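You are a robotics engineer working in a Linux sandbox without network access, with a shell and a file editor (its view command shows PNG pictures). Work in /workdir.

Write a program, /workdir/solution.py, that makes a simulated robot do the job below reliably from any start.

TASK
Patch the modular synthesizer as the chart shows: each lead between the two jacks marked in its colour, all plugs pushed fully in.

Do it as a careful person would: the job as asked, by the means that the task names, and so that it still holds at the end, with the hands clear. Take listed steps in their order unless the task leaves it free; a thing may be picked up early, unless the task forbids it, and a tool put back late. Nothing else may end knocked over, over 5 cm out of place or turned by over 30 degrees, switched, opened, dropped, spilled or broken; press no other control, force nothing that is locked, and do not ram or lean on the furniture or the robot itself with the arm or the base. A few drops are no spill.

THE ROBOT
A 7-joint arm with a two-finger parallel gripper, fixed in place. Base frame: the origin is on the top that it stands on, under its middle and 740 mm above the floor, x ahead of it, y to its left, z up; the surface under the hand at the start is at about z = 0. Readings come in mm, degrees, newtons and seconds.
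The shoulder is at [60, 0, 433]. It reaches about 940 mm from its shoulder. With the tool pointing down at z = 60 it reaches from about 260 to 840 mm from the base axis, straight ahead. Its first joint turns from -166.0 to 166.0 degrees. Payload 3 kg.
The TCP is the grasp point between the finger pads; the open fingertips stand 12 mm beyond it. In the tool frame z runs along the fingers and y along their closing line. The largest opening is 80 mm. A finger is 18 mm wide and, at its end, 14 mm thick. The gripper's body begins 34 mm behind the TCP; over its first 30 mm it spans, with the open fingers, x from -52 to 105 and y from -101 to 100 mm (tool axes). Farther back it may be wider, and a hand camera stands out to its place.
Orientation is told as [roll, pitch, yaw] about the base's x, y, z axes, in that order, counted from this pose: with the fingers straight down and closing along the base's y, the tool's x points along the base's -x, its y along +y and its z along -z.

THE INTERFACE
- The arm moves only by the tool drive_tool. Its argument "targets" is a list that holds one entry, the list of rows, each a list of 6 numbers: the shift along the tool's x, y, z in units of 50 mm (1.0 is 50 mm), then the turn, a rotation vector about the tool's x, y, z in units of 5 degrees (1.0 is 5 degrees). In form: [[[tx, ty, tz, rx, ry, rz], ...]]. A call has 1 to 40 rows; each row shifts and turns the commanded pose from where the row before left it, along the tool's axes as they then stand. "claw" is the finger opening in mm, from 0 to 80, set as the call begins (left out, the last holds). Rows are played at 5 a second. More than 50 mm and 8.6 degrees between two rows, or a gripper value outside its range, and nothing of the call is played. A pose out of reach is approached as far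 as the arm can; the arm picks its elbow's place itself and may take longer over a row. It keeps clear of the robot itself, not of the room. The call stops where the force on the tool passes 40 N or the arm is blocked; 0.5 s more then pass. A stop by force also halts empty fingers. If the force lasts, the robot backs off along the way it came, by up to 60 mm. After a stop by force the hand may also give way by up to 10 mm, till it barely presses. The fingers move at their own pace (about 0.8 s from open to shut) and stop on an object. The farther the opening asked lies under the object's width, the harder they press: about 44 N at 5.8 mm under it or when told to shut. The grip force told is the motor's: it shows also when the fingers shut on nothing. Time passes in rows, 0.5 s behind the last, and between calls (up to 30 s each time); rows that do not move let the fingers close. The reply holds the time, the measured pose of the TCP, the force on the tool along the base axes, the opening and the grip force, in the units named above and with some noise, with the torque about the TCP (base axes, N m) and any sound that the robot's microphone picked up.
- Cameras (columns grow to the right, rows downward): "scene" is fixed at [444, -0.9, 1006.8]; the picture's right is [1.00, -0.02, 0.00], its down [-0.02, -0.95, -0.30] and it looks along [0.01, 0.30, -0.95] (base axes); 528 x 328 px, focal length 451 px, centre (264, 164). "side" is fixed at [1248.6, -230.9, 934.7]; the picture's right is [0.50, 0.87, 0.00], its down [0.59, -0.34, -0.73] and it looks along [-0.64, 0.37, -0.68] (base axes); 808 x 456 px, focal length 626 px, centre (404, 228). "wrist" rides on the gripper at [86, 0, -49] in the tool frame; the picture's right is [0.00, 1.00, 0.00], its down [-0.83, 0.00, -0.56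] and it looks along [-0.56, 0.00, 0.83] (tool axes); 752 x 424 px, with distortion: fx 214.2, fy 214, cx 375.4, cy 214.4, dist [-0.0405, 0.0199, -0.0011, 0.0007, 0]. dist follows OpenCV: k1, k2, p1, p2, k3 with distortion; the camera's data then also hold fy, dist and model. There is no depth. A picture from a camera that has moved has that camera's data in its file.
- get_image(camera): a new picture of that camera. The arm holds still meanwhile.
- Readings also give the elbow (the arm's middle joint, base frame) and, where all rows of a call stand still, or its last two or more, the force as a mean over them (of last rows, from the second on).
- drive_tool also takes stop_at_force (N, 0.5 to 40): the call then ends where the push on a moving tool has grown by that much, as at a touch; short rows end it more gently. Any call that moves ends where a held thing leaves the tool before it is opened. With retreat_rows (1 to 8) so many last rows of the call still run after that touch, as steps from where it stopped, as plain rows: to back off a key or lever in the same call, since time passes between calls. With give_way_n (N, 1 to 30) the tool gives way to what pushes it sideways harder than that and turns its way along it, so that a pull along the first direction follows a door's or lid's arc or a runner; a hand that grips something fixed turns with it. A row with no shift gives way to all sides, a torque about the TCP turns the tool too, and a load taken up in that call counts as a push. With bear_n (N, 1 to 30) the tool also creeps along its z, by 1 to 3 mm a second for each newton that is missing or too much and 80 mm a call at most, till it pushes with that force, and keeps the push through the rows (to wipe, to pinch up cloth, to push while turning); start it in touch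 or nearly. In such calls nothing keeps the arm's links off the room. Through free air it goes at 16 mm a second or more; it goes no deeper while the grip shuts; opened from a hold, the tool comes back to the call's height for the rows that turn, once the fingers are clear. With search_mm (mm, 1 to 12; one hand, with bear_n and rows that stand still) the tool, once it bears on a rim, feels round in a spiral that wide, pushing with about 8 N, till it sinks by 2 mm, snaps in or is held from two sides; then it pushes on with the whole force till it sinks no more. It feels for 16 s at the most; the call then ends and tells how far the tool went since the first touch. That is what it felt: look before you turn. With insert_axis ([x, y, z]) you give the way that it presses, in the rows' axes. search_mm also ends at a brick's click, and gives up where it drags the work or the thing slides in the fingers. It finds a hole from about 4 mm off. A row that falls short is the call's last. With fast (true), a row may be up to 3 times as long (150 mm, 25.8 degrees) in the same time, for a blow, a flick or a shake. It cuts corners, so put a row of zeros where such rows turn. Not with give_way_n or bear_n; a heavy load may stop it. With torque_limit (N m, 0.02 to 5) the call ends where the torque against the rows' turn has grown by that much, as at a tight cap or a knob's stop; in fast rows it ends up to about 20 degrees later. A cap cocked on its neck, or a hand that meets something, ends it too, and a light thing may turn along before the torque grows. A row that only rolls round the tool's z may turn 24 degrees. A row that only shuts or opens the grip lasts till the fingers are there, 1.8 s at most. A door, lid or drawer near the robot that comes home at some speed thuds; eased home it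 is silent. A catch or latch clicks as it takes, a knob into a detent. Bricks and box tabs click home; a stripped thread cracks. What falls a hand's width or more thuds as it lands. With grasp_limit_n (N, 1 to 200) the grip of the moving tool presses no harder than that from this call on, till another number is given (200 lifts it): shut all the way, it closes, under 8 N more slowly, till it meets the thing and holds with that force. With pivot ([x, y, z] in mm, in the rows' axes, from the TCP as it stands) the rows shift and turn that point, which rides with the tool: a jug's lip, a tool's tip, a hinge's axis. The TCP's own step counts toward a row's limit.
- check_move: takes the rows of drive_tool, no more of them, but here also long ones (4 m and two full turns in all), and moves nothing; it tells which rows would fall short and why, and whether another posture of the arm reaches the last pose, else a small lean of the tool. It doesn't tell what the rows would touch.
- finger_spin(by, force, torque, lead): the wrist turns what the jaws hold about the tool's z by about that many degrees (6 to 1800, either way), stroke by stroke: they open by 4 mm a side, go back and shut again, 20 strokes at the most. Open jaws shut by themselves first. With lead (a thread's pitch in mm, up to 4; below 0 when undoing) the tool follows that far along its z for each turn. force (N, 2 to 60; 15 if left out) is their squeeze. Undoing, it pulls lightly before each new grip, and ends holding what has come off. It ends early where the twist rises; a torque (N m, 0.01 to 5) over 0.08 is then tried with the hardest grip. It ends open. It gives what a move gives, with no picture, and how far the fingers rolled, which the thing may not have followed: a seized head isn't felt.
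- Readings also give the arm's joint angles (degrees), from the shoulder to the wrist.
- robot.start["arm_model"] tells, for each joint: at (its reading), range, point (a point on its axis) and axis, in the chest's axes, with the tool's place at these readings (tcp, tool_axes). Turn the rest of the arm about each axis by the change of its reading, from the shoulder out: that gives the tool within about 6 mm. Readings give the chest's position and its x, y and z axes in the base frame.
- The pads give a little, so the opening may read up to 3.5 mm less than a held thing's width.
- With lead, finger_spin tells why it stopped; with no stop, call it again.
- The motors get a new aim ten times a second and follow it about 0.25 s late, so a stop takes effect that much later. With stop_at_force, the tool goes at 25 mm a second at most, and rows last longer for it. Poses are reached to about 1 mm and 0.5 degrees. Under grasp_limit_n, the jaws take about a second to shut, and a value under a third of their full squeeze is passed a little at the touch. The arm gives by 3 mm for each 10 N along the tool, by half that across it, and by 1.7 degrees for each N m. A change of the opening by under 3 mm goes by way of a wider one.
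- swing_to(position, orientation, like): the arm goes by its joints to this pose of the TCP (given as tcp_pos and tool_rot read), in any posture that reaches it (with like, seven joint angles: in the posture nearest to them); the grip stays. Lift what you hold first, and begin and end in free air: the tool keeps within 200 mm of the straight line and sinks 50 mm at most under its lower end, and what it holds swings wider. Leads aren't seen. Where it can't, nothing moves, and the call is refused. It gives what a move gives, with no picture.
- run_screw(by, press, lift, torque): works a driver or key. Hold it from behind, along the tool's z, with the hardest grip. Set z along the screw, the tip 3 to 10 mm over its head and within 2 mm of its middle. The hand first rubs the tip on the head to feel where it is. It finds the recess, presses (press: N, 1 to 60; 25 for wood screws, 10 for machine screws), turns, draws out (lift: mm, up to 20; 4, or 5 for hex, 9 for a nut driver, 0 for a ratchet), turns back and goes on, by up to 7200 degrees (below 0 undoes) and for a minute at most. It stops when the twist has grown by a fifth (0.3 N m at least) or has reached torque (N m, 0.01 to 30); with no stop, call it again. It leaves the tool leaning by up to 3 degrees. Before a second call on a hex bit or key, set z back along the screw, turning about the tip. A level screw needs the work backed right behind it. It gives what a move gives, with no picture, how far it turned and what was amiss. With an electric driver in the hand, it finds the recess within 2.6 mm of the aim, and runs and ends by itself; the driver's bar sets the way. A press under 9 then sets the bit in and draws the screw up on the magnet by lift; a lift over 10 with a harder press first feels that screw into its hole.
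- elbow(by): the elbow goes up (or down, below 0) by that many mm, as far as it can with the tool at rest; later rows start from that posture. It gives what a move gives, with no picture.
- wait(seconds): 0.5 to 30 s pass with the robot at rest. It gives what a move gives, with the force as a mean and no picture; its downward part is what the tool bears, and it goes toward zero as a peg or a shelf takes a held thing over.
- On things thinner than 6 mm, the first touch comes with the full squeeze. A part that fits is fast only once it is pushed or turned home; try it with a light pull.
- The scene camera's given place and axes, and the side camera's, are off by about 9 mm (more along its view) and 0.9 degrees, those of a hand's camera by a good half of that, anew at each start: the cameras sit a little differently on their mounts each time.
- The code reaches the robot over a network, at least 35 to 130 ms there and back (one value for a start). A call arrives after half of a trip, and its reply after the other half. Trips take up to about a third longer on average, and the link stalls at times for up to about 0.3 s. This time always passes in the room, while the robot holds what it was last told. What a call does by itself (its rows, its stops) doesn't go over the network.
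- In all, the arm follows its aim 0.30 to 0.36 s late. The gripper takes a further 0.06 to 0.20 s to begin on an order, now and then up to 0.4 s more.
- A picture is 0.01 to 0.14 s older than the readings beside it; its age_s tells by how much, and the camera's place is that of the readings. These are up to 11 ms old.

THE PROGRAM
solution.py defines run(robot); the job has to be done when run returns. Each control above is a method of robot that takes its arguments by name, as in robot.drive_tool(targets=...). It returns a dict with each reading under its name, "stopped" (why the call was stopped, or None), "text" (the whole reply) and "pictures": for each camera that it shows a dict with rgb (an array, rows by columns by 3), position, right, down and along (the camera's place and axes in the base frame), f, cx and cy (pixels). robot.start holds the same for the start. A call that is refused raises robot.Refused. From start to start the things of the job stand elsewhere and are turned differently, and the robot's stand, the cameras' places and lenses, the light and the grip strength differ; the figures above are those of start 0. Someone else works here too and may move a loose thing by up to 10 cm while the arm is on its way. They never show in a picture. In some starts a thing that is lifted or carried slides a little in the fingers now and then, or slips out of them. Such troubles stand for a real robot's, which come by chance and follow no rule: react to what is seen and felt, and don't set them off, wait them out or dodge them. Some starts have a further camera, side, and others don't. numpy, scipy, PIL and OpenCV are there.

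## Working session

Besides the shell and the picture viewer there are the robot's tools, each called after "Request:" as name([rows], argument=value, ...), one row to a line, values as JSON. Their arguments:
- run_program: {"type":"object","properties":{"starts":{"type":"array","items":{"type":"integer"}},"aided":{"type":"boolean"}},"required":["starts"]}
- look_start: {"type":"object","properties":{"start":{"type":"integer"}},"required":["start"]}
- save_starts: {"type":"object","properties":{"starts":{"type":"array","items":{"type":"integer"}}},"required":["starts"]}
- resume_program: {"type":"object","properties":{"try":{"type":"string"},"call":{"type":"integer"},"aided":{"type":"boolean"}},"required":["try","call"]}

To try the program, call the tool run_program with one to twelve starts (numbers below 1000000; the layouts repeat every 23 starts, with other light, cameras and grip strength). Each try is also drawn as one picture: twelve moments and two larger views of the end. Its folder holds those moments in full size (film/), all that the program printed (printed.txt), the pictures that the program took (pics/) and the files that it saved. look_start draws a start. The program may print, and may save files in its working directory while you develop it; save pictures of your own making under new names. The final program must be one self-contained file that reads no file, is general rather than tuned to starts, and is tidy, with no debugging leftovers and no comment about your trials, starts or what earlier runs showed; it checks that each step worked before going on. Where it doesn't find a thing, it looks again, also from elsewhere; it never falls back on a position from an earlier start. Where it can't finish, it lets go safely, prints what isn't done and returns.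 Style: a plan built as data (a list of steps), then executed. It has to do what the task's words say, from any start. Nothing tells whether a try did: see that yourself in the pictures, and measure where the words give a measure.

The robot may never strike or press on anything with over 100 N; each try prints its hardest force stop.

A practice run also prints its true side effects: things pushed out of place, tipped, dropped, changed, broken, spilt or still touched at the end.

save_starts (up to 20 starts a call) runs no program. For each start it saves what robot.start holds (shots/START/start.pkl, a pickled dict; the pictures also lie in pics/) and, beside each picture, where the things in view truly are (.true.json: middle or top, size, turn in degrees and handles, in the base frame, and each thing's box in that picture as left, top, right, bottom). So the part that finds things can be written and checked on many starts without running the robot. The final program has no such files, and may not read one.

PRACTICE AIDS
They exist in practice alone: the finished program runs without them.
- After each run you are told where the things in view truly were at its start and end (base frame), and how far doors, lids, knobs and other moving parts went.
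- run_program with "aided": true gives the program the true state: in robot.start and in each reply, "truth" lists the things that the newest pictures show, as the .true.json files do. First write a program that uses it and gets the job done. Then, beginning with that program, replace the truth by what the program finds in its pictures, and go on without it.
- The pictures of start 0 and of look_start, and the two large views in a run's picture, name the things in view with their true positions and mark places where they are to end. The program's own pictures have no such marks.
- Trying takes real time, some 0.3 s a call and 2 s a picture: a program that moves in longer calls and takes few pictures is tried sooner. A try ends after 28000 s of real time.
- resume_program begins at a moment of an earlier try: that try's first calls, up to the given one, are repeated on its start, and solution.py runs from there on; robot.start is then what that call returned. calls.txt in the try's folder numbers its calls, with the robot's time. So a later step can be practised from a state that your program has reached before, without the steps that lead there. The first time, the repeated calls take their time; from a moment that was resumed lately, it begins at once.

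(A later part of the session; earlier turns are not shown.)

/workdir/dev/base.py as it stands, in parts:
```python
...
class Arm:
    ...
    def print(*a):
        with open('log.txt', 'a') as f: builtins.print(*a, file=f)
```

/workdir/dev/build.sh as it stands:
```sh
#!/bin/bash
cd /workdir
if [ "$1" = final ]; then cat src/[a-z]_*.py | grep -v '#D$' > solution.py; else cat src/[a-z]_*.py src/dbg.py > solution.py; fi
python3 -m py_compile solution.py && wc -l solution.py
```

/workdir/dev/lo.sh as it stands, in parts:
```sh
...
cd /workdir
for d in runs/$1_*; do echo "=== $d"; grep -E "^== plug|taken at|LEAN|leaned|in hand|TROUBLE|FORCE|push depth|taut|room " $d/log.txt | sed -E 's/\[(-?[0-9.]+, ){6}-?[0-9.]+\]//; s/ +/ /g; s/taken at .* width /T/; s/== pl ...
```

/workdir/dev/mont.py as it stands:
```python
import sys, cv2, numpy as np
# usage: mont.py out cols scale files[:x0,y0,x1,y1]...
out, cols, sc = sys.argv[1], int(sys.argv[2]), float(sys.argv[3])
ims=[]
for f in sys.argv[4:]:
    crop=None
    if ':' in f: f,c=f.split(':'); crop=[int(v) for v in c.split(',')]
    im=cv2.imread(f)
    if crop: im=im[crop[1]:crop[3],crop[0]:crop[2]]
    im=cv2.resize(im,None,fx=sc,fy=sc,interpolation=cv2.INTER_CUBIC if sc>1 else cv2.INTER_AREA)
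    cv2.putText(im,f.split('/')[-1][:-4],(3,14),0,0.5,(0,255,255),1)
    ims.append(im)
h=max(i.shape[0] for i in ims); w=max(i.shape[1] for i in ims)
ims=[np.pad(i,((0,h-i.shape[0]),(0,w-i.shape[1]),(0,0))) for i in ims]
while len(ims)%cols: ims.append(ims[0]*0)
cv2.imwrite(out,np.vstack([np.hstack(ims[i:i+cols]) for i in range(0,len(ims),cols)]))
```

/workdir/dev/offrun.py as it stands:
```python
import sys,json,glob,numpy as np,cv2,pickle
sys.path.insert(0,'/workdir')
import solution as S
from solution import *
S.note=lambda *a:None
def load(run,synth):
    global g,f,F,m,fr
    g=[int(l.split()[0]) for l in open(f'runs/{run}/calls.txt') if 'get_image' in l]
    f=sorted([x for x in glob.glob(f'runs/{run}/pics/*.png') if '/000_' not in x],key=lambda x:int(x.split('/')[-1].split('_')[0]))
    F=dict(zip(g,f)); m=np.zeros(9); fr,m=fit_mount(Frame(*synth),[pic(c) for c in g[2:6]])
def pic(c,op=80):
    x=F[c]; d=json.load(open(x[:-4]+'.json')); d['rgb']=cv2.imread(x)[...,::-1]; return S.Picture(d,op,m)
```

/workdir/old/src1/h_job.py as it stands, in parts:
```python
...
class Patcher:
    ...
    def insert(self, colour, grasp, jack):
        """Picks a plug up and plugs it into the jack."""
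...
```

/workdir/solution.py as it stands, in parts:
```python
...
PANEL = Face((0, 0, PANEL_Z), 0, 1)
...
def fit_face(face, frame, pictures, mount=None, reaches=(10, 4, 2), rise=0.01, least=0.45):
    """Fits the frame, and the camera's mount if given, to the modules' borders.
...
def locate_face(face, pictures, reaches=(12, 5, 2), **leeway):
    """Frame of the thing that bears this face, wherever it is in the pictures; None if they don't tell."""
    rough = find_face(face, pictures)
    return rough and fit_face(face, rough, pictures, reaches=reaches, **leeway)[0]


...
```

Request:
run_program(starts=[400,401,402,403,404,405,406,407,408,409,410,411])

```text
start 400: the program ran to its end; ended at 973 s after 594 calls; force stops 0; side effects: none; picture: runs/060_start400/film.png
truly, at the start (base frame, mm): yellow patch lead middle [216.0, 322.0, 2.0]; yellow plug middle [194.0, 207.0, 5.0], turned 179.0 degrees; yellow plug middle [234.0, 206.0, 5.0], turned 179.0 degrees; blue patch lead middle [624.0, 234.0, 2.0]; blue plug middle [652.0, 120.0, 5.0], turned -156.0 degrees; blue plug middle [689.0, 136.0, 5.0], turned -156.0 degrees; red patch lead middle [100.0, 381.0, 2.0]; red plug middle [108.0, 264.0, 5.0], turned -166.0 degrees; red plug middle [147.0, 273.0, 5.0], turned -166.0 degrees; green patch lead middle [618.0, 237.0, 5.0]; green plug middle [536.0, 150.0, 5.0], turned 165.0 degrees; green plug middle [575.0, 140.0, 5.0], turned 165.0 degrees; patch chart middle [433.0, 569.0, 133.0], turned -4.0 degrees; modular synthesizer middle [433.0, 293.0, 34.0], turned -1.0 degrees
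truly, at the end (base frame, mm): yellow patch lead middle [350.0, 305.0, 97.0]; yellow plug middle [380.0, 249.0, 63.0], turned -49.0 degrees; yellow plug middle [310.0, 251.0, 63.0], turned 12.0 degrees; blue patch lead middle [392.0, 308.0, 98.0]; blue plug middle [345.0, 250.0, 63.0], turned -136.0 degrees; blue plug middle [450.0, 247.0, 63.0], turned -10.0 degrees; red patch lead middle [454.0, 265.0, 88.0]; red plug middle [520.0, 246.0, 63.0], turned -29.0 degrees; red plug middle [415.0, 248.0, 63.0], turned -177.0 degrees; green patch lead middle [558.0, 305.0, 115.0]; green plug middle [485.0, 246.0, 63.0], turned 176.0 degrees; green plug middle [555.0, 244.0, 63.0], turned -154.0 degrees; modular synthesizer middle [433.0, 293.0, 34.0], turned -1.0 degrees
All leads are patched.

start 401: the program ran to its end; ended at 911 s after 573 calls; force stops 0; side effects: none; picture: runs/060_start401/film.png
truly, at the start (base frame, mm): yellow patch lead middle [170.0, 274.0, 2.0]; yellow plug middle [171.0, 157.0, 5.0], turned -170.0 degrees; yellow plug middle [210.0, 164.0, 5.0], turned -170.0 degrees; blue patch lead middle [644.0, 241.0, 4.0]; blue plug middle [670.0, 124.0, 5.0], turned -162.0 degrees; blue plug middle [701.0, 143.0, 5.0], turned -161.0 degrees; red patch lead middle [215.0, 189.0, 3.0]; red plug middle [193.0, 77.0, 5.0], turned 171.0 degrees; red plug middle [233.0, 71.0, 5.0], turned 171.0 degrees; green patch lead middle [594.0, 186.0, 2.0]; green plug middle [508.0, 106.0, 5.0], turned 143.0 degrees; green plug middle [540.0, 82.0, 5.0], turned 143.0 degrees; patch chart middle [372.0, 572.0, 133.0], turned -5.0 degrees; modular synthesizer middle [400.0, 306.0, 34.0], turned -6.0 degrees
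truly, at the end (base frame, mm): yellow patch lead middle [277.0, 266.0, 89.0]; yellow plug middle [273.0, 273.0, 63.0], turned -105.0 degrees; yellow plug middle [343.0, 266.0, 63.0], turned -28.0 degrees; blue patch lead middle [380.0, 309.0, 91.0]; blue plug middle [412.0, 258.0, 63.0], turned -48.0 degrees; blue plug middle [308.0, 269.0, 63.0], turned -175.0 degrees; red patch lead middle [380.0, 242.0, 63.0]; red plug middle [378.0, 262.0, 63.0], turned 168.0 degrees; red plug middle [482.0, 252.0, 63.0], turned -110.0 degrees; green patch lead middle [494.0, 319.0, 107.0]; green plug middle [517.0, 248.0, 63.0], turned 72.0 degrees; green plug middle [447.0, 255.0, 63.0], turned 178.0 degrees
All leads are patched.

start 402: the program ran to its end; ended at 1095 s after 642 calls; force stops 1, the hardest at 40 N; side effects: none; picture: runs/060_start402/film.png
truly, at the start (base frame, mm): yellow patch lead middle [169.0, 379.0, 2.0]; yellow plug middle [215.0, 272.0, 5.0], turned -147.0 degrees; yellow plug middle [249.0, 294.0, 5.0], turned -147.0 degrees; blue patch lead middle [712.0, 212.0, 2.0]; blue plug middle [677.0, 100.0, 5.0], turned 172.0 degrees; blue plug middle [717.0, 94.0, 5.0], turned 172.0 degrees; red patch lead middle [151.0, 208.0, 2.0]; red plug middle [175.0, 93.0, 5.0], turned -158.0 degrees; red plug middle [212.0, 108.0, 5.0], turned -158.0 degrees; green patch lead middle [563.0, 196.0, 2.0]; green plug middle [556.0, 79.0, 5.0], turned -174.0 degrees; green plug middle [596.0, 83.0, 5.0], turned -174.0 degrees; modular synthesizer middle [457.0, 258.0, 34.0], turned -11.0 degrees; patch chart middle [344.0, 589.0, 133.0], turned -4.0 degrees
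truly, at the end (base frame, mm): yellow patch lead middle [399.0, 226.0, 75.0]; yellow plug middle [397.0, 226.0, 63.0], turned -148.0 degrees; yellow plug middle [328.0, 240.0, 63.0], turned 171.0 degrees; blue patch lead middle [422.0, 288.0, 89.0]; blue plug middle [465.0, 213.0, 63.0], turned -78.0 degrees; blue plug middle [362.0, 233.0, 63.0], turned 169.0 degrees; red patch lead middle [463.0, 195.0, 62.0]; red plug middle [431.0, 220.0, 63.0], turned 177.0 degrees; red plug middle [534.0, 199.0, 63.0], turned -89.0 degrees; green patch lead middle [533.0, 188.0, 70.0]; green plug middle [568.0, 192.0, 63.0], turned 50.0 degrees; green plug middle [500.0, 205.0, 63.0], turned 13.0 degrees; modular synthesizer middle [457.0, 261.0, 34.0], turned -11.0 degrees
All leads are patched.

start 403: the program ran to its end; ended at 918 s after 538 calls; force stops 0; side effects: none; picture: runs/060_start403/film.png
truly, at the start (base frame, mm): yellow patch lead middle [306.0, 242.0, 2.0]; yellow plug middle [293.0, 152.0, 5.0], turned 146.0 degrees; yellow plug middle [326.0, 130.0, 5.0], turned 146.0 degrees; blue patch lead middle [724.0, 359.0, 2.0]; blue plug middle [760.0, 247.0, 5.0], turned -153.0 degrees; blue plug middle [796.0, 266.0, 5.0], turned -153.0 degrees; red patch lead middle [138.0, 207.0, 2.0]; red plug middle [168.0, 93.0, 5.0], turned -155.0 degrees; red plug middle [204.0, 110.0, 5.0], turned -155.0 degrees; green patch lead middle [634.0, 255.0, 3.0]; green plug middle [607.0, 140.0, 5.0], turned 177.0 degrees; green plug middle [647.0, 138.0, 5.0], turned 177.0 degrees
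truly, at the end (base frame, mm): yellow patch lead middle [400.0, 264.0, 68.0]; yellow plug middle [351.0, 260.0, 63.0], turned 24.0 degrees; yellow plug middle [417.0, 283.0, 63.0], turned -116.0 degrees; blue patch lead middle [443.0, 278.0, 67.0]; blue plug middle [483.0, 305.0, 63.0], turned 82.0 degrees; blue plug middle [384.0, 271.0, 63.0], turned -158.0 degrees; red patch lead middle [448.0, 338.0, 96.0]; red plug middle [549.0, 328.0, 63.0], turned 9.0 degrees; red plug middle [450.0, 294.0, 63.0], turned -170.0 degrees; green patch lead middle [493.0, 348.0, 91.0]; green plug middle [516.0, 317.0, 63.0], turned -169.0 degrees; green plug middle [583.0, 339.0, 63.0], turned 180.0 degrees; modular synthesizer middle [452.0, 343.0, 34.0], turned 19.0 degrees
All leads are patched.

start 404: the program ran to its end; ended at 786 s after 484 calls; force stops 0; side effects: none; picture: runs/060_start404/film.png
truly, at the start (base frame, mm): yellow patch lead middle [376.0, -51.0, 2.0]; yellow plug middle [264.0, -84.0, 5.0], turned 116.0 degrees; yellow plug middle [281.0, -120.0, 5.0], turned 116.0 degrees; blue patch lead middle [672.0, -330.0, 2.0]; blue plug middle [567.0, -384.0, 5.0], turned 153.0 degrees; blue plug middle [603.0, -402.0, 5.0], turned 153.0 degrees; red patch lead middle [338.0, 37.0, 2.0]; red plug middle [221.0, 30.0, 5.0], turned 103.0 degrees; red plug middle [230.0, -9.0, 5.0], turned 103.0 degrees; green patch lead middle [760.0, -189.0, 2.0]; green plug middle [669.0, -263.0, 5.0], turned 139.0 degrees; green plug middle [699.0, -289.0, 5.0], turned 139.0 degrees
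truly, at the end (base frame, mm): yellow patch lead middle [483.0, -41.0, 98.0]; yellow plug middle [425.0, -36.0, 63.0], turned 59.0 degrees; yellow plug middle [463.0, -96.0, 63.0], turned -96.0 degrees; blue patch lead middle [521.0, -74.0, 100.0]; blue plug middle [500.0, -155.0, 63.0], turned 92.0 degrees; blue plug middle [444.0, -66.0, 63.0], turned 130.0 degrees; red patch lead middle [509.0, -126.0, 85.0]; red plug middle [482.0, -125.0, 63.0], turned 126.0 degrees; red plug middle [538.0, -214.0, 63.0], turned -38.0 degrees; green patch lead middle [573.0, -162.0, 92.0]; green plug middle [519.0, -184.0, 63.0], turned 127.0 degrees; green plug middle [556.0, -243.0, 63.0], turned -151.0 degrees; modular synthesizer middle [530.0, -115.0, 34.0], turned -58.0 degrees
All leads are patched.

start 405: the program ran to its end; ended at 922 s after 566 calls; force stops 0; side effects: none; picture: runs/060_start405/film.png
truly, at the start (base frame, mm): yellow patch lead middle [186.0, 184.0, 2.0]; yellow plug middle [220.0, 72.0, 5.0], turned -153.0 degrees; yellow plug middle [256.0, 90.0, 5.0], turned -153.0 degrees; blue patch lead middle [699.0, 433.0, 2.0]; blue plug middle [668.0, 319.0, 5.0], turned 174.0 degrees; blue plug middle [707.0, 315.0, 5.0], turned 174.0 degrees; red patch lead middle [121.0, 439.0, 2.0]; red plug middle [38.0, 356.0, 5.0], turned 145.0 degrees; red plug middle [71.0, 333.0, 5.0], turned 145.0 degrees; green patch lead middle [615.0, 272.0, 2.0]; green plug middle [547.0, 181.0, 5.0], turned 146.0 degrees; green plug middle [580.0, 159.0, 5.0], turned 146.0 degrees; patch chart middle [449.0, 593.0, 133.0], turned 2.0 degrees; modular synthesizer middle [390.0, 312.0, 34.0], turned -6.0 degrees
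truly, at the end (base frame, mm): yellow patch lead middle [335.0, 313.0, 81.0]; yellow plug middle [263.0, 278.0, 63.0], turned 9.0 degrees; yellow plug middle [333.0, 271.0, 63.0], turned -155.0 degrees; blue patch lead middle [378.0, 314.0, 86.0]; blue plug middle [298.0, 275.0, 63.0], turned 13.0 degrees; blue plug middle [403.0, 264.0, 63.0], turned -158.0 degrees; red patch lead middle [421.0, 287.0, 94.0]; red plug middle [472.0, 258.0, 63.0], turned -11.0 degrees; red plug middle [368.0, 268.0, 63.0], turned 177.0 degrees; green patch lead middle [452.0, 283.0, 83.0]; green plug middle [507.0, 254.0, 63.0], turned -33.0 degrees; green plug middle [438.0, 261.0, 63.0], turned 179.0 degrees
Setback with the yellow lead: the arm fell short of a pose.
All leads are patched.

start 406: the program ran to its end; ended at 928 s after 541 calls; force stops 1, the hardest at 40 N; side effects: none; picture: runs/060_start406/film.png
truly, at the start (base frame, mm): yellow patch lead middle [288.0, 220.0, 2.0]; yellow plug middle [317.0, 107.0, 5.0], turned -156.0 degrees; yellow plug middle [353.0, 123.0, 5.0], turned -156.0 degrees; blue patch lead middle [737.0, 265.0, 2.0]; blue plug middle [743.0, 146.0, 5.0], turned -156.0 degrees; blue plug middle [779.0, 162.0, 5.0], turned -156.0 degrees; red patch lead middle [204.0, 274.0, 2.0]; red plug middle [185.0, 158.0, 5.0], turned -179.0 degrees; red plug middle [225.0, 159.0, 5.0], turned -180.0 degrees; green patch lead middle [668.0, 438.0, 2.0]; green plug middle [660.0, 320.0, 5.0], turned -173.0 degrees; green plug middle [700.0, 326.0, 5.0], turned -173.0 degrees; patch chart middle [418.0, 569.0, 133.0], turned 1.0 degrees; modular synthesizer middle [441.0, 310.0, 34.0], turned -2.0 degrees
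truly, at the end (base frame, mm): yellow patch lead middle [313.0, 245.0, 89.0]; yellow plug middle [392.0, 256.0, 63.0], turned 46.0 degrees; yellow plug middle [322.0, 255.0, 63.0], turned -39.0 degrees; blue patch lead middle [380.0, 255.0, 92.0]; blue plug middle [357.0, 255.0, 63.0], turned -176.0 degrees; blue plug middle [462.0, 258.0, 63.0], turned 25.0 degrees; red patch lead middle [465.0, 233.0, 73.0]; red plug middle [532.0, 260.0, 63.0], turned 6.0 degrees; red plug middle [427.0, 257.0, 63.0], turned 9.0 degrees; green patch lead middle [565.0, 248.0, 63.0]; green plug middle [567.0, 261.0, 63.0], turned 127.0 degrees; green plug middle [497.0, 259.0, 63.0], turned 174.0 degrees; modular synthesizer middle [444.0, 304.0, 34.0], turned 1.0 degrees
All leads are patched.

start 407: the program ran to its end; ended at 1122 s after 655 calls; force stops 0; side effects: none; picture: runs/060_start407/film.png
truly, at the start (base frame, mm): yellow patch lead middle [206.0, -120.0, 2.0]; yellow plug middle [100.0, -170.0, 5.0], turned 125.0 degrees; yellow plug middle [123.0, -203.0, 5.0], turned 125.0 degrees; blue patch lead middle [270.0, -550.0, 2.0]; blue plug middle [155.0, -575.0, 5.0], turned 112.0 degrees; blue plug middle [170.0, -612.0, 5.0], turned 112.0 degrees; red patch lead middle [342.0, 89.0, 2.0]; red plug middle [225.0, 77.0, 5.0], turned 106.0 degrees; red plug middle [236.0, 38.0, 5.0], turned 106.0 degrees; green patch lead middle [170.0, -488.0, 2.0]; green plug middle [68.0, -430.0, 5.0], turned 70.0 degrees; green plug middle [55.0, -468.0, 5.0], turned 70.0 degrees; orange block middle [162.0, -760.0, 30.0], turned -85.0 degrees; modular synthesizer middle [274.0, -302.0, 34.0], turned -92.0 degrees; teal block middle [252.0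, -760.0, 45.0], turned -91.0 degrees
truly, at the end (base frame, mm): yellow patch lead middle [173.0, -189.0, 57.0]; yellow plug middle [212.0, -259.0, 63.0], turned 70.0 degrees; yellow plug middle [207.0, -189.0, 64.0], turned -83.0 degrees; blue patch lead middle [281.0, -285.0, 87.0]; blue plug middle [217.0, -329.0, 63.0], turned -109.0 degrees; blue plug middle [210.0, -224.0, 63.0], turned 94.0 degrees; red patch lead middle [279.0, -324.0, 94.0]; red plug middle [215.0, -294.0, 63.0], turned 91.0 degrees; red plug middle [222.0, -399.0, 63.0], turned -129.0 degrees; green patch lead middle [278.0, -386.0, 96.0]; green plug middle [224.0, -433.0, 63.0], turned 117.0 degrees; green plug middle [220.0, -364.0, 63.0], turned -96.0 degrees
Setback with the yellow lead: the plug has shifted in the fingers.
Setback with the yellow lead: the plug cannot be picked up as it lies.
All leads are patched.

start 408: the program ran to its end; ended at 1702 s after 1008 calls; force stops 0; side effects: none; picture: runs/060_start408/film.png
truly, at the start (base frame, mm): yellow patch lead middle [249.0, 179.0, 12.0]; yellow plug middle [154.0, 112.0, 5.0], turned 156.0 degrees; yellow plug middle [189.0, 95.0, 5.0], turned 156.0 degrees; blue patch lead middle [545.0, 223.0, 2.0]; blue plug middle [507.0, 112.0, 5.0], turned 171.0 degrees; blue plug middle [546.0, 106.0, 5.0], turned 171.0 degrees; red patch lead middle [72.0, 393.0, 2.0]; red plug middle [-14.0, 314.0, 5.0], turned 143.0 degrees; red plug middle [17.0, 289.0, 5.0], turned 143.0 degrees; green patch lead middle [407.0, 233.0, 2.0]; green plug middle [381.0, 119.0, 5.0], turned 178.0 degrees; green plug middle [422.0, 117.0, 5.0], turned 177.0 degrees; orange block middle [760.0, 212.0, 30.0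], turned 5.0 degrees; teal block middle [760.0, 302.0, 45.0], turned -1.0 degrees; modular synthesizer middle [297.0, 299.0, 34.0], turned 15.0 degrees; brown block middle [760.0, 392.0, 60.0], turned 4.0 degrees
truly, at the end (base frame, mm): yellow patch lead middle [262.0, 221.0, 97.0]; yellow plug middle [172.0, 221.0, 63.0], turned -122.0 degrees; yellow plug middle [242.0, 226.0, 63.0], turned 176.0 degrees; blue patch lead middle [285.0, 254.0, 83.0]; blue plug middle [207.0, 224.0, 63.0], turned -147.0 degrees; blue plug middle [312.0, 232.0, 63.0], turned -172.0 degrees; red patch lead middle [309.0, 258.0, 89.0]; red plug middle [277.0, 229.0, 63.0], turned -180.0 degrees; red plug middle [382.0, 238.0, 63.0], turned 9.0 degrees; green patch lead middle [392.0, 275.0, 84.0]; green plug middle [347.0, 235.0, 63.0], turned -149.0 degrees; green plug middle [416.0, 240.0, 63.0], turned 9.0 degrees
Setback with the blue lead: the fingers missed the lead.
Setback with the blue lead: the fingers missed the lead.
Setback with the yellow lead: something is in the way before the jack.
Setback with the yellow lead: the hand was stopped on its way (stopped in row 4: the arm was blocked (arm near the robot's body); the commanded pose is now the measured one).
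Setback with the yellow lead: something is in the way before the jack.
Setback with the yellow lead: the plug cannot be picked up as it lies.
Could not plug the yellow lead into jack 3: the plug cannot be picked up as it lies.
All leads are patched.

start 409: the program ran to its end; ended at 1236 s after 731 calls; force stops 0; side effects: none; picture: runs/060_start409/film.png
truly, at the start (base frame, mm): yellow patch lead middle [171.0, -187.0, 2.0]; yellow plug middle [67.0, -135.0, 5.0], turned 73.0 degrees; yellow plug middle [55.0, -173.0, 5.0], turned 73.0 degrees; blue patch lead middle [154.0, -597.0, 2.0]; blue plug middle [39.0, -566.0, 5.0], turned 91.0 degrees; blue plug middle [40.0, -606.0, 5.0], turned 91.0 degrees; red patch lead middle [357.0, -1.0, 2.0]; red plug middle [240.0, 7.0, 5.0], turned 96.0 degrees; red plug middle [244.0, -32.0, 5.0], turned 96.0 degrees; green patch lead middle [247.0, -515.0, 2.0]; green plug middle [131.0, -527.0, 5.0], turned 106.0 degrees; green plug middle [142.0, -566.0, 5.0], turned 106.0 degrees; modular synthesizer middle [221.0, -304.0, 34.0], turned -89.0 degrees; patch chart middle [510.0, -326.0, 133.0], turned -91.0 degrees
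truly, at the end (base frame, mm): yellow patch lead middle [199.0, -223.0, 110.0]; yellow plug middle [148.0, -191.0, 63.0], turned 15.0 degrees; yellow plug middle [156.0, -261.0, 63.0], turned -127.0 degrees; blue patch lead middle [228.0, -277.0, 89.0]; blue plug middle [152.0, -226.0, 63.0], turned 94.0 degrees; blue plug middle [164.0, -330.0, 63.0], turned 74.0 degrees; red patch lead middle [188.0, -367.0, 87.0]; red plug middle [160.0, -295.0, 63.0], turned 91.0 degrees; red plug middle [172.0, -400.0, 63.0], turned 107.0 degrees; green patch lead middle [242.0, -383.0, 114.0]; green plug middle [168.0, -365.0, 63.0], turned 135.0 degrees; green plug middle [176.0, -434.0, 63.0], turned 91.0 degrees
Setback with the yellow lead: the cord did not come out from under the case (stopped in row 9: the held thing left the tool; the commanded pose is now the measured one).
Setback with the red lead: the cord is taut.
All leads are patched.

start 410: the program ran to its end; ended at 1091 s after 611 calls; force stops 0; side effects: none; picture: runs/060_start410/film.png
truly, at the start (base frame, mm): yellow patch lead middle [312.0, 225.0, 2.0]; yellow plug middle [254.0, 123.0, 5.0], turned 160.0 degrees; yellow plug middle [291.0, 110.0, 5.0], turned 160.0 degrees; blue patch lead middle [656.0, 227.0, 2.0]; blue plug middle [684.0, 113.0, 5.0], turned -156.0 degrees; blue plug middle [721.0, 129.0, 5.0], turned -156.0 degrees; red patch lead middle [222.0, 199.0, 2.0]; red plug middle [156.0, 102.0, 5.0], turned 155.0 degrees; red plug middle [192.0, 85.0, 5.0], turned 155.0 degrees; green patch lead middle [602.0, 190.0, 4.0]; green plug middle [593.0, 73.0, 5.0], turned -144.0 degrees; green plug middle [626.0, 97.0, 5.0], turned -144.0 degrees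; modular synthesizer middle [436.0, 260.0, 34.0], turned -3.0 degrees; patch chart middle [543.0, 581.0, 133.0], turned 2.0 degrees
truly, at the end (base frame, mm): yellow patch lead middle [371.0, 265.0, 110.0]; yellow plug middle [321.0, 201.0, 63.0], turned 161.0 degrees; yellow plug middle [391.0, 204.0, 63.0], turned -171.0 degrees; blue patch lead middle [408.0, 211.0, 82.0]; blue plug middle [461.0, 207.0, 63.0], turned 39.0 degrees; blue plug middle [356.0, 202.0, 63.0], turned -177.0 degrees; red patch lead middle [519.0, 206.0, 74.0]; red plug middle [426.0, 206.0, 63.0], turned -172.0 degrees; red plug middle [531.0, 210.0, 63.0], turned -137.0 degrees; green patch lead middle [589.0, 234.0, 101.0]; green plug middle [566.0, 211.0, 63.0], turned -166.0 degrees; green plug middle [496.0, 209.0, 63.0], turned -7.0 degrees; modular synthesizer middle [441.0, 252.0, 34.0], turned 2.0 degrees
All leads are patched.

start 411: the program ran to its end; ended at 5940 s after 3631 calls; force stops 2, the hardest at 40 N; side effects: none; picture: runs/060_start411/film.png
truly, at the start (base frame, mm): yellow patch lead middle [250.0, 167.0, 2.0]; yellow plug middle [180.0, 83.0, 5.0], turned 134.0 degrees; yellow plug middle [208.0, 55.0, 5.0], turned 134.0 degrees; blue patch lead middle [753.0, -124.0, 2.0]; blue plug middle [638.0, -148.0, 5.0], turned 111.0 degrees; blue plug middle [652.0, -185.0, 5.0], turned 111.0 degrees; red patch lead middle [211.0, 352.0, 2.0]; red plug middle [156.0, 248.0, 5.0], turned 162.0 degrees; red plug middle [193.0, 236.0, 5.0], turned 162.0 degrees; green patch lead middle [495.0, -102.0, 2.0]; green plug middle [380.0, -123.0, 5.0], turned 111.0 degrees; green plug middle [394.0, -161.0, 5.0], turned 111.0 degrees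; modular synthesizer middle [410.0, 64.0, 34.0], turned -58.0 degrees; teal block middle [716.0, -288.0, 45.0], turned -46.0 degrees; orange block middle [652.0, -352.0, 30.0], turned -40.0 degrees; brown block middle [779.0, -225.0, 60.0], turned -41.0 degrees
truly, at the end (base frame, mm): yellow patch lead middle [94.0, 551.0, -173.0]; yellow plug middle [78.0, 564.0, -367.0], turned -131.0 degrees; yellow plug middle [81.0, 581.0, 7.0], turned 25.0 degrees; blue patch lead middle [285.0, 67.0, 81.0]; blue plug middle [303.0, 116.0, 63.0], turned 157.0 degrees; blue plug middle [349.0, 22.0, 63.0], turned -28.0 degrees; red patch lead middle [403.0, -10.0, 89.0]; red plug middle [334.0, 53.0, 63.0], turned 3.0 degrees; red plug middle [380.0, -41.0, 63.0], turned -8.0 degrees; green patch lead middle [440.0, -45.0, 91.0]; green plug middle [364.0, -10.0, 63.0], turned 57.0 degrees; green plug middle [395.0, -73.0, 63.0], turned 118.0 degrees; orange block middle [652.0, -352.0, 30.0], turned -40.0 degrees
in the way before the jack.
Setback with the red lead: something is in the way over the jack.
Could not plug the red lead into jack 7: something is in the way over the jack.
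Setback with the green lead: there is no room to lay the lead out.
Setback with the green lead: there is no room to lay the lead out.
Could not check the plugs: the panel does not show.
Setback with the yellow lead: the lead cannot be taken anywhere.
Setback with the yellow lead: the lead cannot be taken anywhere.
Setback with the yellow lead: the lead cannot be taken anywhere.
Setback with the yellow lead: the lead cannot be taken anywhere.
Setback with the yellow lead: the lead cannot be taken anywhere.
Setback with the yellow lead: the hand met something above the lead.
Setback with the yellow lead: the lead cannot be taken anywhere.
Setback with the yellow lead: the lead cannot be taken anywhere.
Setback with the yellow lead: the lead cannot be taken anywhere.
Could not plug the yellow lead into jack 3: the lead cannot be taken anywhere.
Setback with the blue lead: there is no room to change the grasp.
Setback with the yellow lead: the lead cannot be taken anywhere.
Setback with the yellow lead: the lead cannot be taken anywhere.
Setback with the yellow lead: the lead cannot be taken anywhere.
Setback with the yellow lead: the lead cannot be taken anywhere.
Setback with the yellow lead: the lead cannot be taken anywhere.
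Setback with the yellow lead: the lead cannot be taken anywhere.
Setback with the yellow lead: the lead cannot be taken anywhere.
Setback with the yellow lead: the lead cannot be taken anywhere.
Setback with the yellow lead: the lead cannot be taken anywhere.
Could not plug the yellow lead into jack 1: the lead cannot be taken anywhere.
Setback with the yellow lead: the lead cannot be taken anywhere.
Setback with the yellow lead: the lead cannot be taken anywhere.
Setback with the yellow lead: the lead cannot be taken anywhere.
Setback with the yellow lead: the lead cannot be taken anywhere.
Setback with the yellow lead: the lead cannot be taken anywhere.
Setback with the yellow lead: the lead cannot be taken anywhere.
Setback with the yellow lead: the lead cannot be taken anywhere.
Setback with the yellow lead: the lead cannot be taken anywhere.
Setback with the yellow lead: the lead cannot be taken anywhere.
Could not plug the yellow lead into jack 3: the lead cannot be taken anywhere.
Not done: the yellow lead is not in jack 1; the yellow lead is not in jack 3.
```

```bash
cd /workdir; head -50 runs/060_start411/printed.txt | cut -c1-150 | uniq -c; ls runs/060_start411 runs/060_start411/film; ls runs/060_start411/pics/*.png | wc -l
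```

```text
      1 Setback with the yellow lead: the fingers missed the lead.
      1 Setback with the yellow lead: the arm fell short of a pose.
      1 Setback with the yellow lead: there is no room to put the plug down.
      2 Setback with the yellow lead: the hand cannot get at the jack.
      2 Setback with the yellow lead: the fingers missed the lead.
      1 Could not plug the yellow lead into jack 3: the fingers missed the lead.
      1 Setback with the red lead: there is no room to let the other plug down.
      1 Setback with the red lead: the hand cannot get at the jack.
      1 Setback with the red lead: there is no room to lay the lead out.
      1 Setback with the red lead: the plug is no longer where it was.
      5 Setback with the red lead: there is no room to lay the lead out.
      1 Could not plug the red lead into jack 4: there is no room to lay the lead out.
      1 Setback with the blue lead: there is no room to put the plug down.
      1 Setback with the blue lead: the hand cannot get at the jack.
      1 Setback with the blue lead: the plug is no longer where it was.
      1 Setback with the blue lead: the fingers missed the lead.
      1 Setback with the blue lead: the arm fell short of a pose.
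      1 Could not plug the blue lead into jack 5: the arm fell short of a pose.
      1 Setback with the green lead: the hand cannot get at the jack.
      1 Setback with the green lead: something is in the way over the jack.
      1 Could not plug the green lead into jack 6: no view can be reached.
      1 Setback with the red lead: no view can be reached.
      1 Setback with the red lead: there is no room to lay the lead out.
      1 Setback with the red lead: something is in the way over the jack.
      1 Setback with the red lead: the hand cannot get at the jack.
      3 Setback with the red lead: there is no room to lay the lead out.
      1 Setback with the red lead: something is in the way before the jack.
      1 Setback with the red lead: something is in the way over the jack.
      1 Could not plug the red lead into jack 7: something is in the way over the jack.
      2 Setback with the green lead: there is no room to lay the lead out.
      1 Could not check the plugs: the panel does not show.
      5 Setback with the yellow lead: the lead cannot be taken anywhere.
      1 Setback with the yellow lead: the hand met something above the lead.
      3 Setback with the yellow lead: the lead cannot be taken anywhere.
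      1 Could not plug the yellow lead into jack 3: the lead cannot be taken anywhere.
runs/060_start411:
calls.txt
film
film.png
pics
printed.txt
solution.py

runs/060_start411/film:
00_0s.png
01_106s.png
02_229s.png
03_575s.png
04_975s.png
05_1496s.png
06_2055s.png
07_2803s.png
08_3460s.png
09_4256s.png
10_4967s.png
11_5940s.png
725
```

View /workdir/runs/060_start411/film.png

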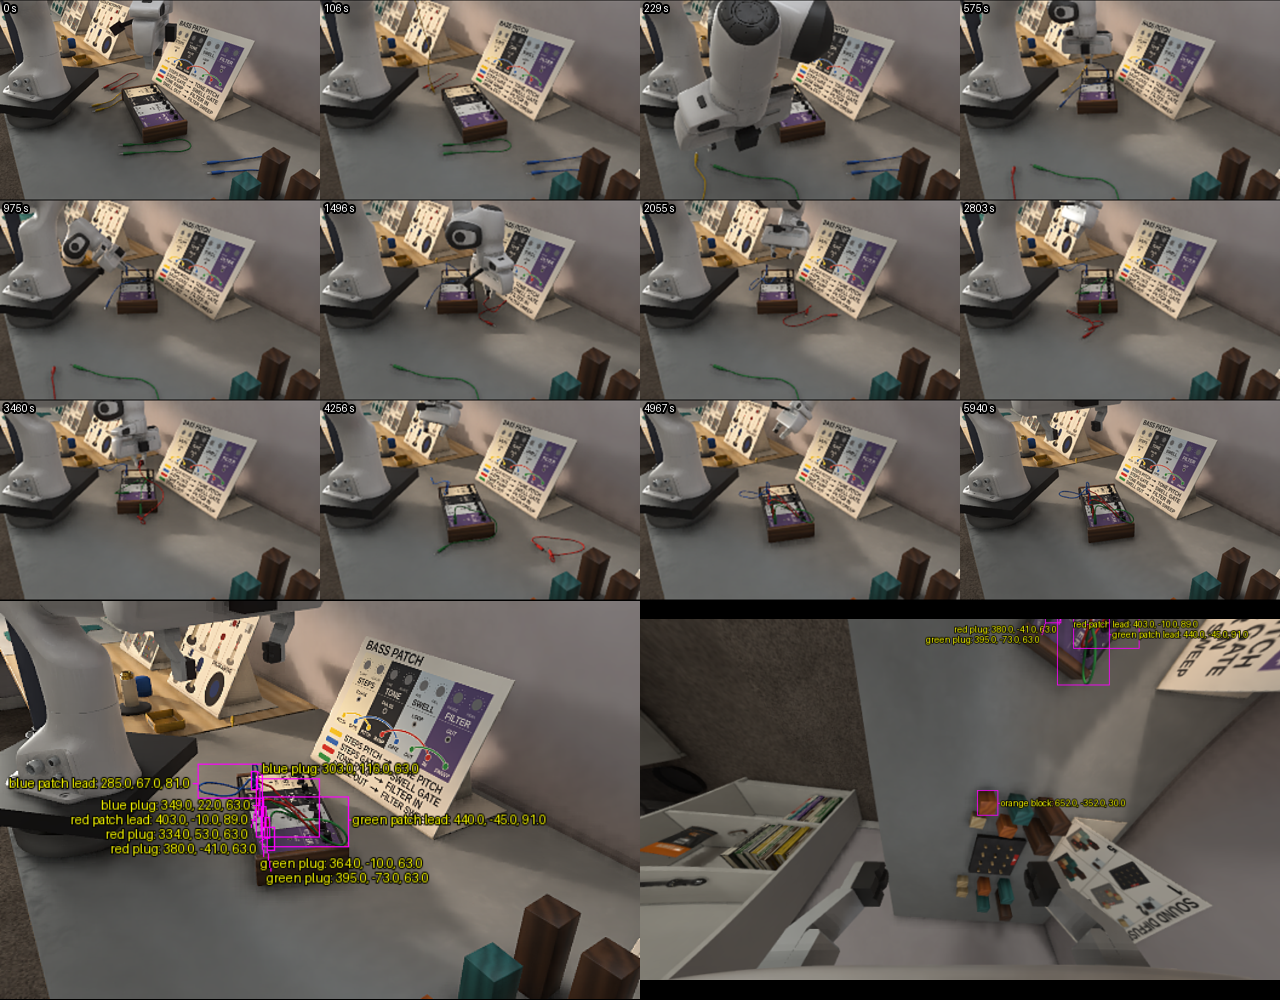

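```bash
cd /workdir && dev/build.sh >/dev/null && cat > /tmp/t.py <<'EOF'
import sys; sys.path.insert(0,'dev')
import offrun as O
from offrun import *
run='060_start411'
O.load(run,(410,64,-58))
T={int(l.split()[0]):float(l.split()[1]) for l in open(f'runs/{run}/calls.txt')}
s=O.fr; print(s)
for c in O.g[6:75]:
    p=pic(c); f=fit_face(PANEL,s,[p],reaches=(6,2))[0] or locate_face(PANEL,[p])
    if f: s=f
    print(c,T[c],O.F[c].split('/')[-1][:-10],p.eye.round(), f and np.round([f.x,f.y,f.yaw]))
EOF
timeout 500 python3 /tmp/t.py; cp old/final13.py solution.py
```

```text
Frame(x=np.float64(408.8898844487832), y=np.float64(64.34242891521593), yaw=np.float64(-57.52708659610714), z=np.float64(-0.0034889218762002537))
21 31.6 025 [183. 208. 336.] [409.  65. -58.]
24 34.2 028 [332. 290. 376.] [409.  64. -58.]
27 38.3 032 [581. -95. 373.] [408.  64. -58.]
30 41.3 035 [ 443. -263.  335.] [408.  65. -58.]
33 44.4 039 [231. -45. 334.] [409.  64. -58.]
36 49.6 043 [266.  98. 305.] [409.  65. -58.]
39 51.9 046 [198. 180. 305.] [409.  65. -58.]
76 139.7 096 [310. -27. 354.] [409.  64. -58.]
79 143.3 099 [ 256. -369.  302.] None
82 145.6 102 [ 348. -302.  306.] [408.  65. -58.]
85 149.1 106 [ 449. -164.  305.] [409.  65. -58.]
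88 151.5 109 [480. -63. 305.] [409.  64. -58.]
121 225.8 148 [314. -28. 355.] [405.  64. -59.]
124 229.3 152 [ 377. -325.  303.] None
127 231.6 155 [ 446. -240.  306.] [405.  65. -59.]
130 236.4 158 [ 255. -368.  305.] None
133 238.7 161 [ 348. -304.  304.] [405.  65. -59.]
137 250.4 166 [ 531. -422.  192.] None
140 252.6 169 [ 545. -340.  192.] None
169 310.8 201 [301.  36. 125.] [404.  64. -59.]
182 339.4 216 [ 649. -174.  306.] None
185 341.6 219 [670. -74. 306.] None
191 350.4 226 [ 601. -122.  192.] [406.  64. -59.]
194 352.8 229 [ 641. -189.  260.] [406.  63. -59.]
216 391.8 253 [304.   6. 127.] [405.  63. -59.]
229 420.4 267 [ 252. -142.  305.] [405.  64. -59.]
232 422.8 270 [297. -40. 304.] [405.  64. -59.]
259 482.8 300 [ 254. -140.  302.] [405.  64. -59.]
262 485.1 303 [296. -39. 304.] [405.  64. -59.]
265 490.4 307 [560.  44. 337.] [405.  63. -59.]
268 492.8 310 [494. 162. 333.] [405.  64. -59.]
271 495.1 313 [351. 166. 337.] [405.  64. -59.]
274 497.4 316 [283.  42. 333.] [405.  64. -59.]
277 499.9 319 [352. -79. 336.] [405.  63. -59.]
280 502.5 322 [490. -75. 336.] [405.  64. -59.]
291 525.7 334 [307. -23. 354.] [405.  64. -59.]
294 528.3 337 [ 252. -145.  307.] [405.  64. -59.]
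297 530.6 340 [294. -40. 305.] [405.  64. -59.]
300 535.9 343 [563.  43. 334.] [405.  64. -59.]
303 538.2 346 [491. 167. 336.] [406.  63. -59.]
306 540.5 349 [353. 165. 335.] [405.  64. -59.]
309 542.9 352 [281.  44. 335.] [405.  64. -59.]
312 545.2 356 [352. -80. 336.] [405.  64. -59.]
315 547.6 359 [492. -77. 335.] [405.  64. -59.]
335 610.0 381 [ 220. -166.  306.] None
338 612.4 384 [277. -71. 304.] [315. 211. -74.]
347 630.0 393 [194. 147. 355.] [316. 211. -74.]
350 634.4 396 [ 222. -168.  305.] [315. 212. -74.]
353 636.7 399 [279. -70. 302.] [315. 211. -74.]
367 676.4 415 [194. 145. 356.] [316. 211. -74.]
370 680.8 418 [ 221. -165.  304.] [315. 212. -74.]
373 683.1 421 [277. -72. 306.] [315. 211. -74.]
377 687.5 425 [300.  -3. 189.] [316. 211. -74.]
380 689.7 428 [224. -40. 191.] [315. 211. -74.]
403 743.9 452 [192. 146. 357.] [316. 211. -73.]
406 747.8 456 [ 92. 504. 304.] None
409 750.1 459 [-18. 499. 304.] None
413 754.2 463 [166. 392. 189.] [315. 212. -73.]
416 756.3 466 [235. 430. 192.] [316. 211. -74.]
441 815.7 492 [196. 147. 355.] [315. 211. -74.]
444 819.5 495 [134. 535. 305.] None
447 821.9 498 [ 24. 539. 304.] None
450 825.1 501 [139. 408. 335.] [316. 211. -73.]
453 827.6 504 [308. 452. 375.] [316. 211. -73.]
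456 831.8 507 [433.   9. 377.] [315. 211. -74.]
459 834.7 511 [ 254. -117.  335.] [315. 212. -74.]
462 839.3 514 [115. 155. 337.] [315. 211. -73.]
468 851.6 520 [444. 243. 337.] [316. 211. -73.]
474 857.7 526 [234. 365. 336.] [316. 211. -73.]
```

```bash
cd /workdir && sed -n '216,336p' runs/060_start411/calls.txt | awk '{printf "%s:%s:%s ", $1,$2,substr($4,1,2)}'; P=runs/060_start411/pics; python3 dev/mont.py v/a.png 3 0.8 $P/229_wrist.png $P/253_wrist.png $P/270_wrist.png $P/303_wrist.png $P/340_wrist.png runs/060_start411/film/03_575s.png $P/384_wrist.png $P/393_wrist.png $P/415_wrist.png
```

```text
216:391.8:ge 217:393.4:dr 218:395.9:dr 219:397.3:dr 220:402.2:dr 221:405.3:dr 222:407.0:dr 223:408.8:dr 224:409.7:dr 225:411.9:dr 226:413.7:dr 227:413.8:ch 228:420.3:dr 229:420.4:ge 230:420.5:ch 231:422.7:dr 232:422.8:ge 233:425.7:ch 234:425.8:ch 235:430.0:dr 236:434.0:dr 237:436.8:dr 238:439.0:dr 239:441.5:dr 240:441.8:ch 241:445.0:dr 242:445.1:ch 243:448.8:dr 244:450.1:sw 245:450.3:ch 246:453.0:dr 247:455.8:sw 248:457.3:sw 249:457.4:ch 250:457.5:ch 251:465.3:dr 252:468.2:dr 253:473.5:dr 254:476.1:dr 255:478.1:dr 256:479.4:dr 257:479.5:ch 258:482.7:dr 259:482.8:ge 260:482.9:ch 261:485.1:dr 262:485.1:ge 263:487.4:ch 264:490.3:dr 265:490.4:ge 266:490.5:ch 267:492.7:dr 268:492.8:ge 269:492.9:ch 270:495.0:dr 271:495.1:ge 272:495.2:ch 273:497.4:dr 274:497.4:ge 275:497.7:ch 276:499.9:dr 277:499.9:ge 278:500.0:ch 279:502.4:dr 280:502.5:ge 281:504.0:ch 282:504.2:ch 283:508.3:dr 284:512.3:dr 285:515.6:dr 286:517.8:dr 287:519.8:dr 288:521.7:dr 289:521.8:ch 290:525.6:dr 291:525.7:ge 292:525.9:ch 293:528.2:dr 294:528.3:ge 295:528.4:ch 296:530.5:dr 297:530.6:ge 298:532.8:ch 299:535.8:dr 300:535.9:ge 301:536.0:ch 302:538.1:dr 303:538.2:ge 304:538.3:ch 305:540.5:dr 306:540.5:ge 307:540.6:ch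 308:542.8:dr 309:542.9:ge 310:543.0:ch 311:545.1:dr 312:545.2:ge 313:545.3:ch 314:547.5:dr 315:547.6:ge 316:549.3:ch 317:549.4:ch 318:555.6:dr 319:559.6:dr 320:563.2:dr 321:565.1:dr 322:567.7:dr 323:569.0:sw 324:574.6:sw 325:575.9:sw 326:576.0:ch 327:576.2:ch 328:592.0:dr 329:599.3:dr 330:601.5:dr 331:603.6:dr 332:605.1:dr 333:605.2:ch 334:609.9:dr 335:610.0:ge 336:610.1:ch 
```

View /workdir/v/a.png

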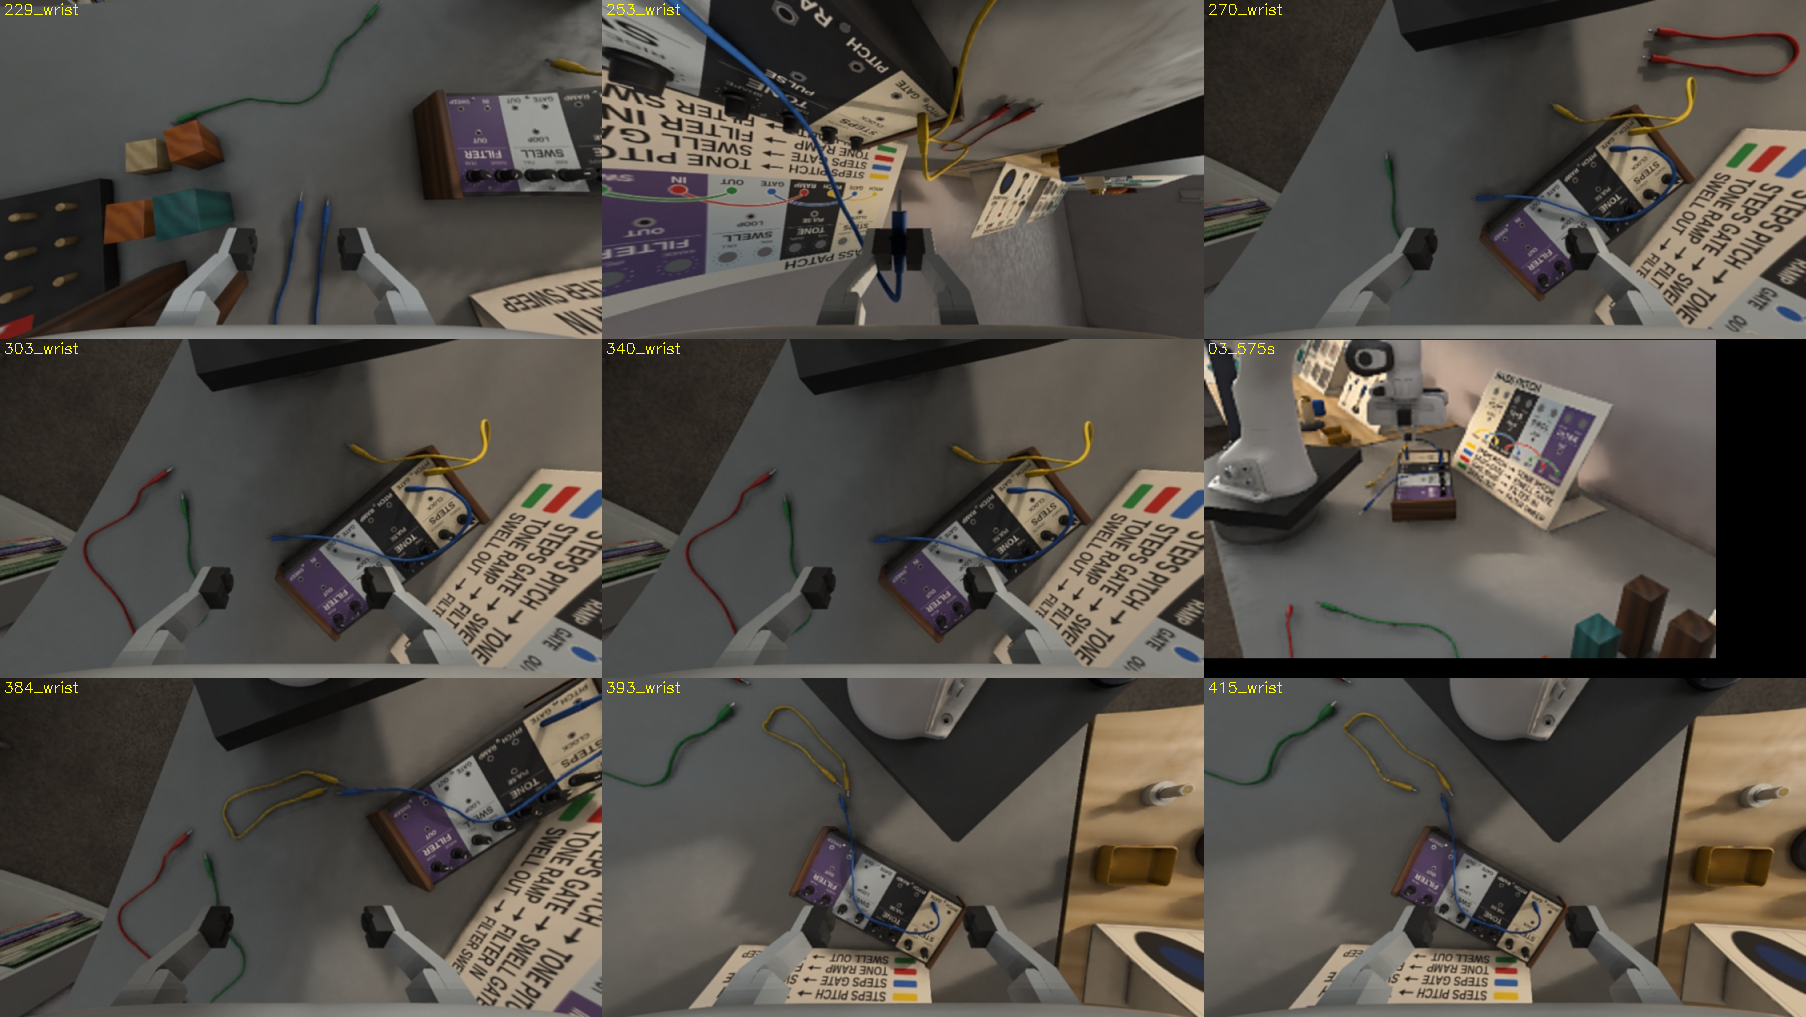

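```bash
cd /workdir && grep -h -E "in the way before|near the robot's body" runs/0[3-6]*/log.txt -B5 -H | grep -E "side|TROUBLE" | cut -c6-175 | tail -24; echo; grep -E "side|^== plug" runs/059_start316/log.txt | tr '\n' ' ' | sed 's/== plug the/\n/g'; echo; grep -c "" /dev/null; grep -l "in the way before" runs/0[4-6]*/printed.txt | tr '\n' ' '; echo; for f in runs/0[4-6]*/calls.txt; do awk -v f=$f '{if($4=="swing_to" && $2-t>4.5) print f,$1,$2-t; t=$2}' $f; done | wc -l;  cat runs/0[4-6]*/calls.txt | grep -c swing_to
```

```text
035_start86/log.txt-  side 0 clear 2.8 bend -15
035_start86/log.txt:  TROUBLE something is in the way before the jack [-54.6, 66.1, 32.4, 150.8, -124.3, -7.2, -8.6] t=734 call=418
059_start316/log.txt-  side 0 clear 4.6 bend -16
059_start316/log.txt:  TROUBLE something is in the way before the jack [-56.5, 68.3, 33.2, 150.3, -128.1, -5.0, -5.6] t=900 call=532


 green lead into jack 6   side 0 clear 3.9 bend -6 
 green lead into jack 8   side 0 clear 4.9 bend 2 
 yellow lead into jack 1   side 44 clear 4.0 bend 13   side 44 clear 4.0 bend 13 
 blue lead into jack 2   side 24 clear 4.3 bend 1 
 blue lead into jack 5   side 0 clear 6.0 bend -11 
 yellow lead into jack 3   side 0 clear 4.6 bend -16   side 0 clear 5.9 bend -16 
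 red lead into jack 4   side 0 clear 4.6 bend -15 
 red lead into jack 7   side 0 clear 5.4 bend -2 
0
runs/059_start316/printed.txt runs/060_start408/printed.txt runs/060_start411/printed.txt 
43
1688
```

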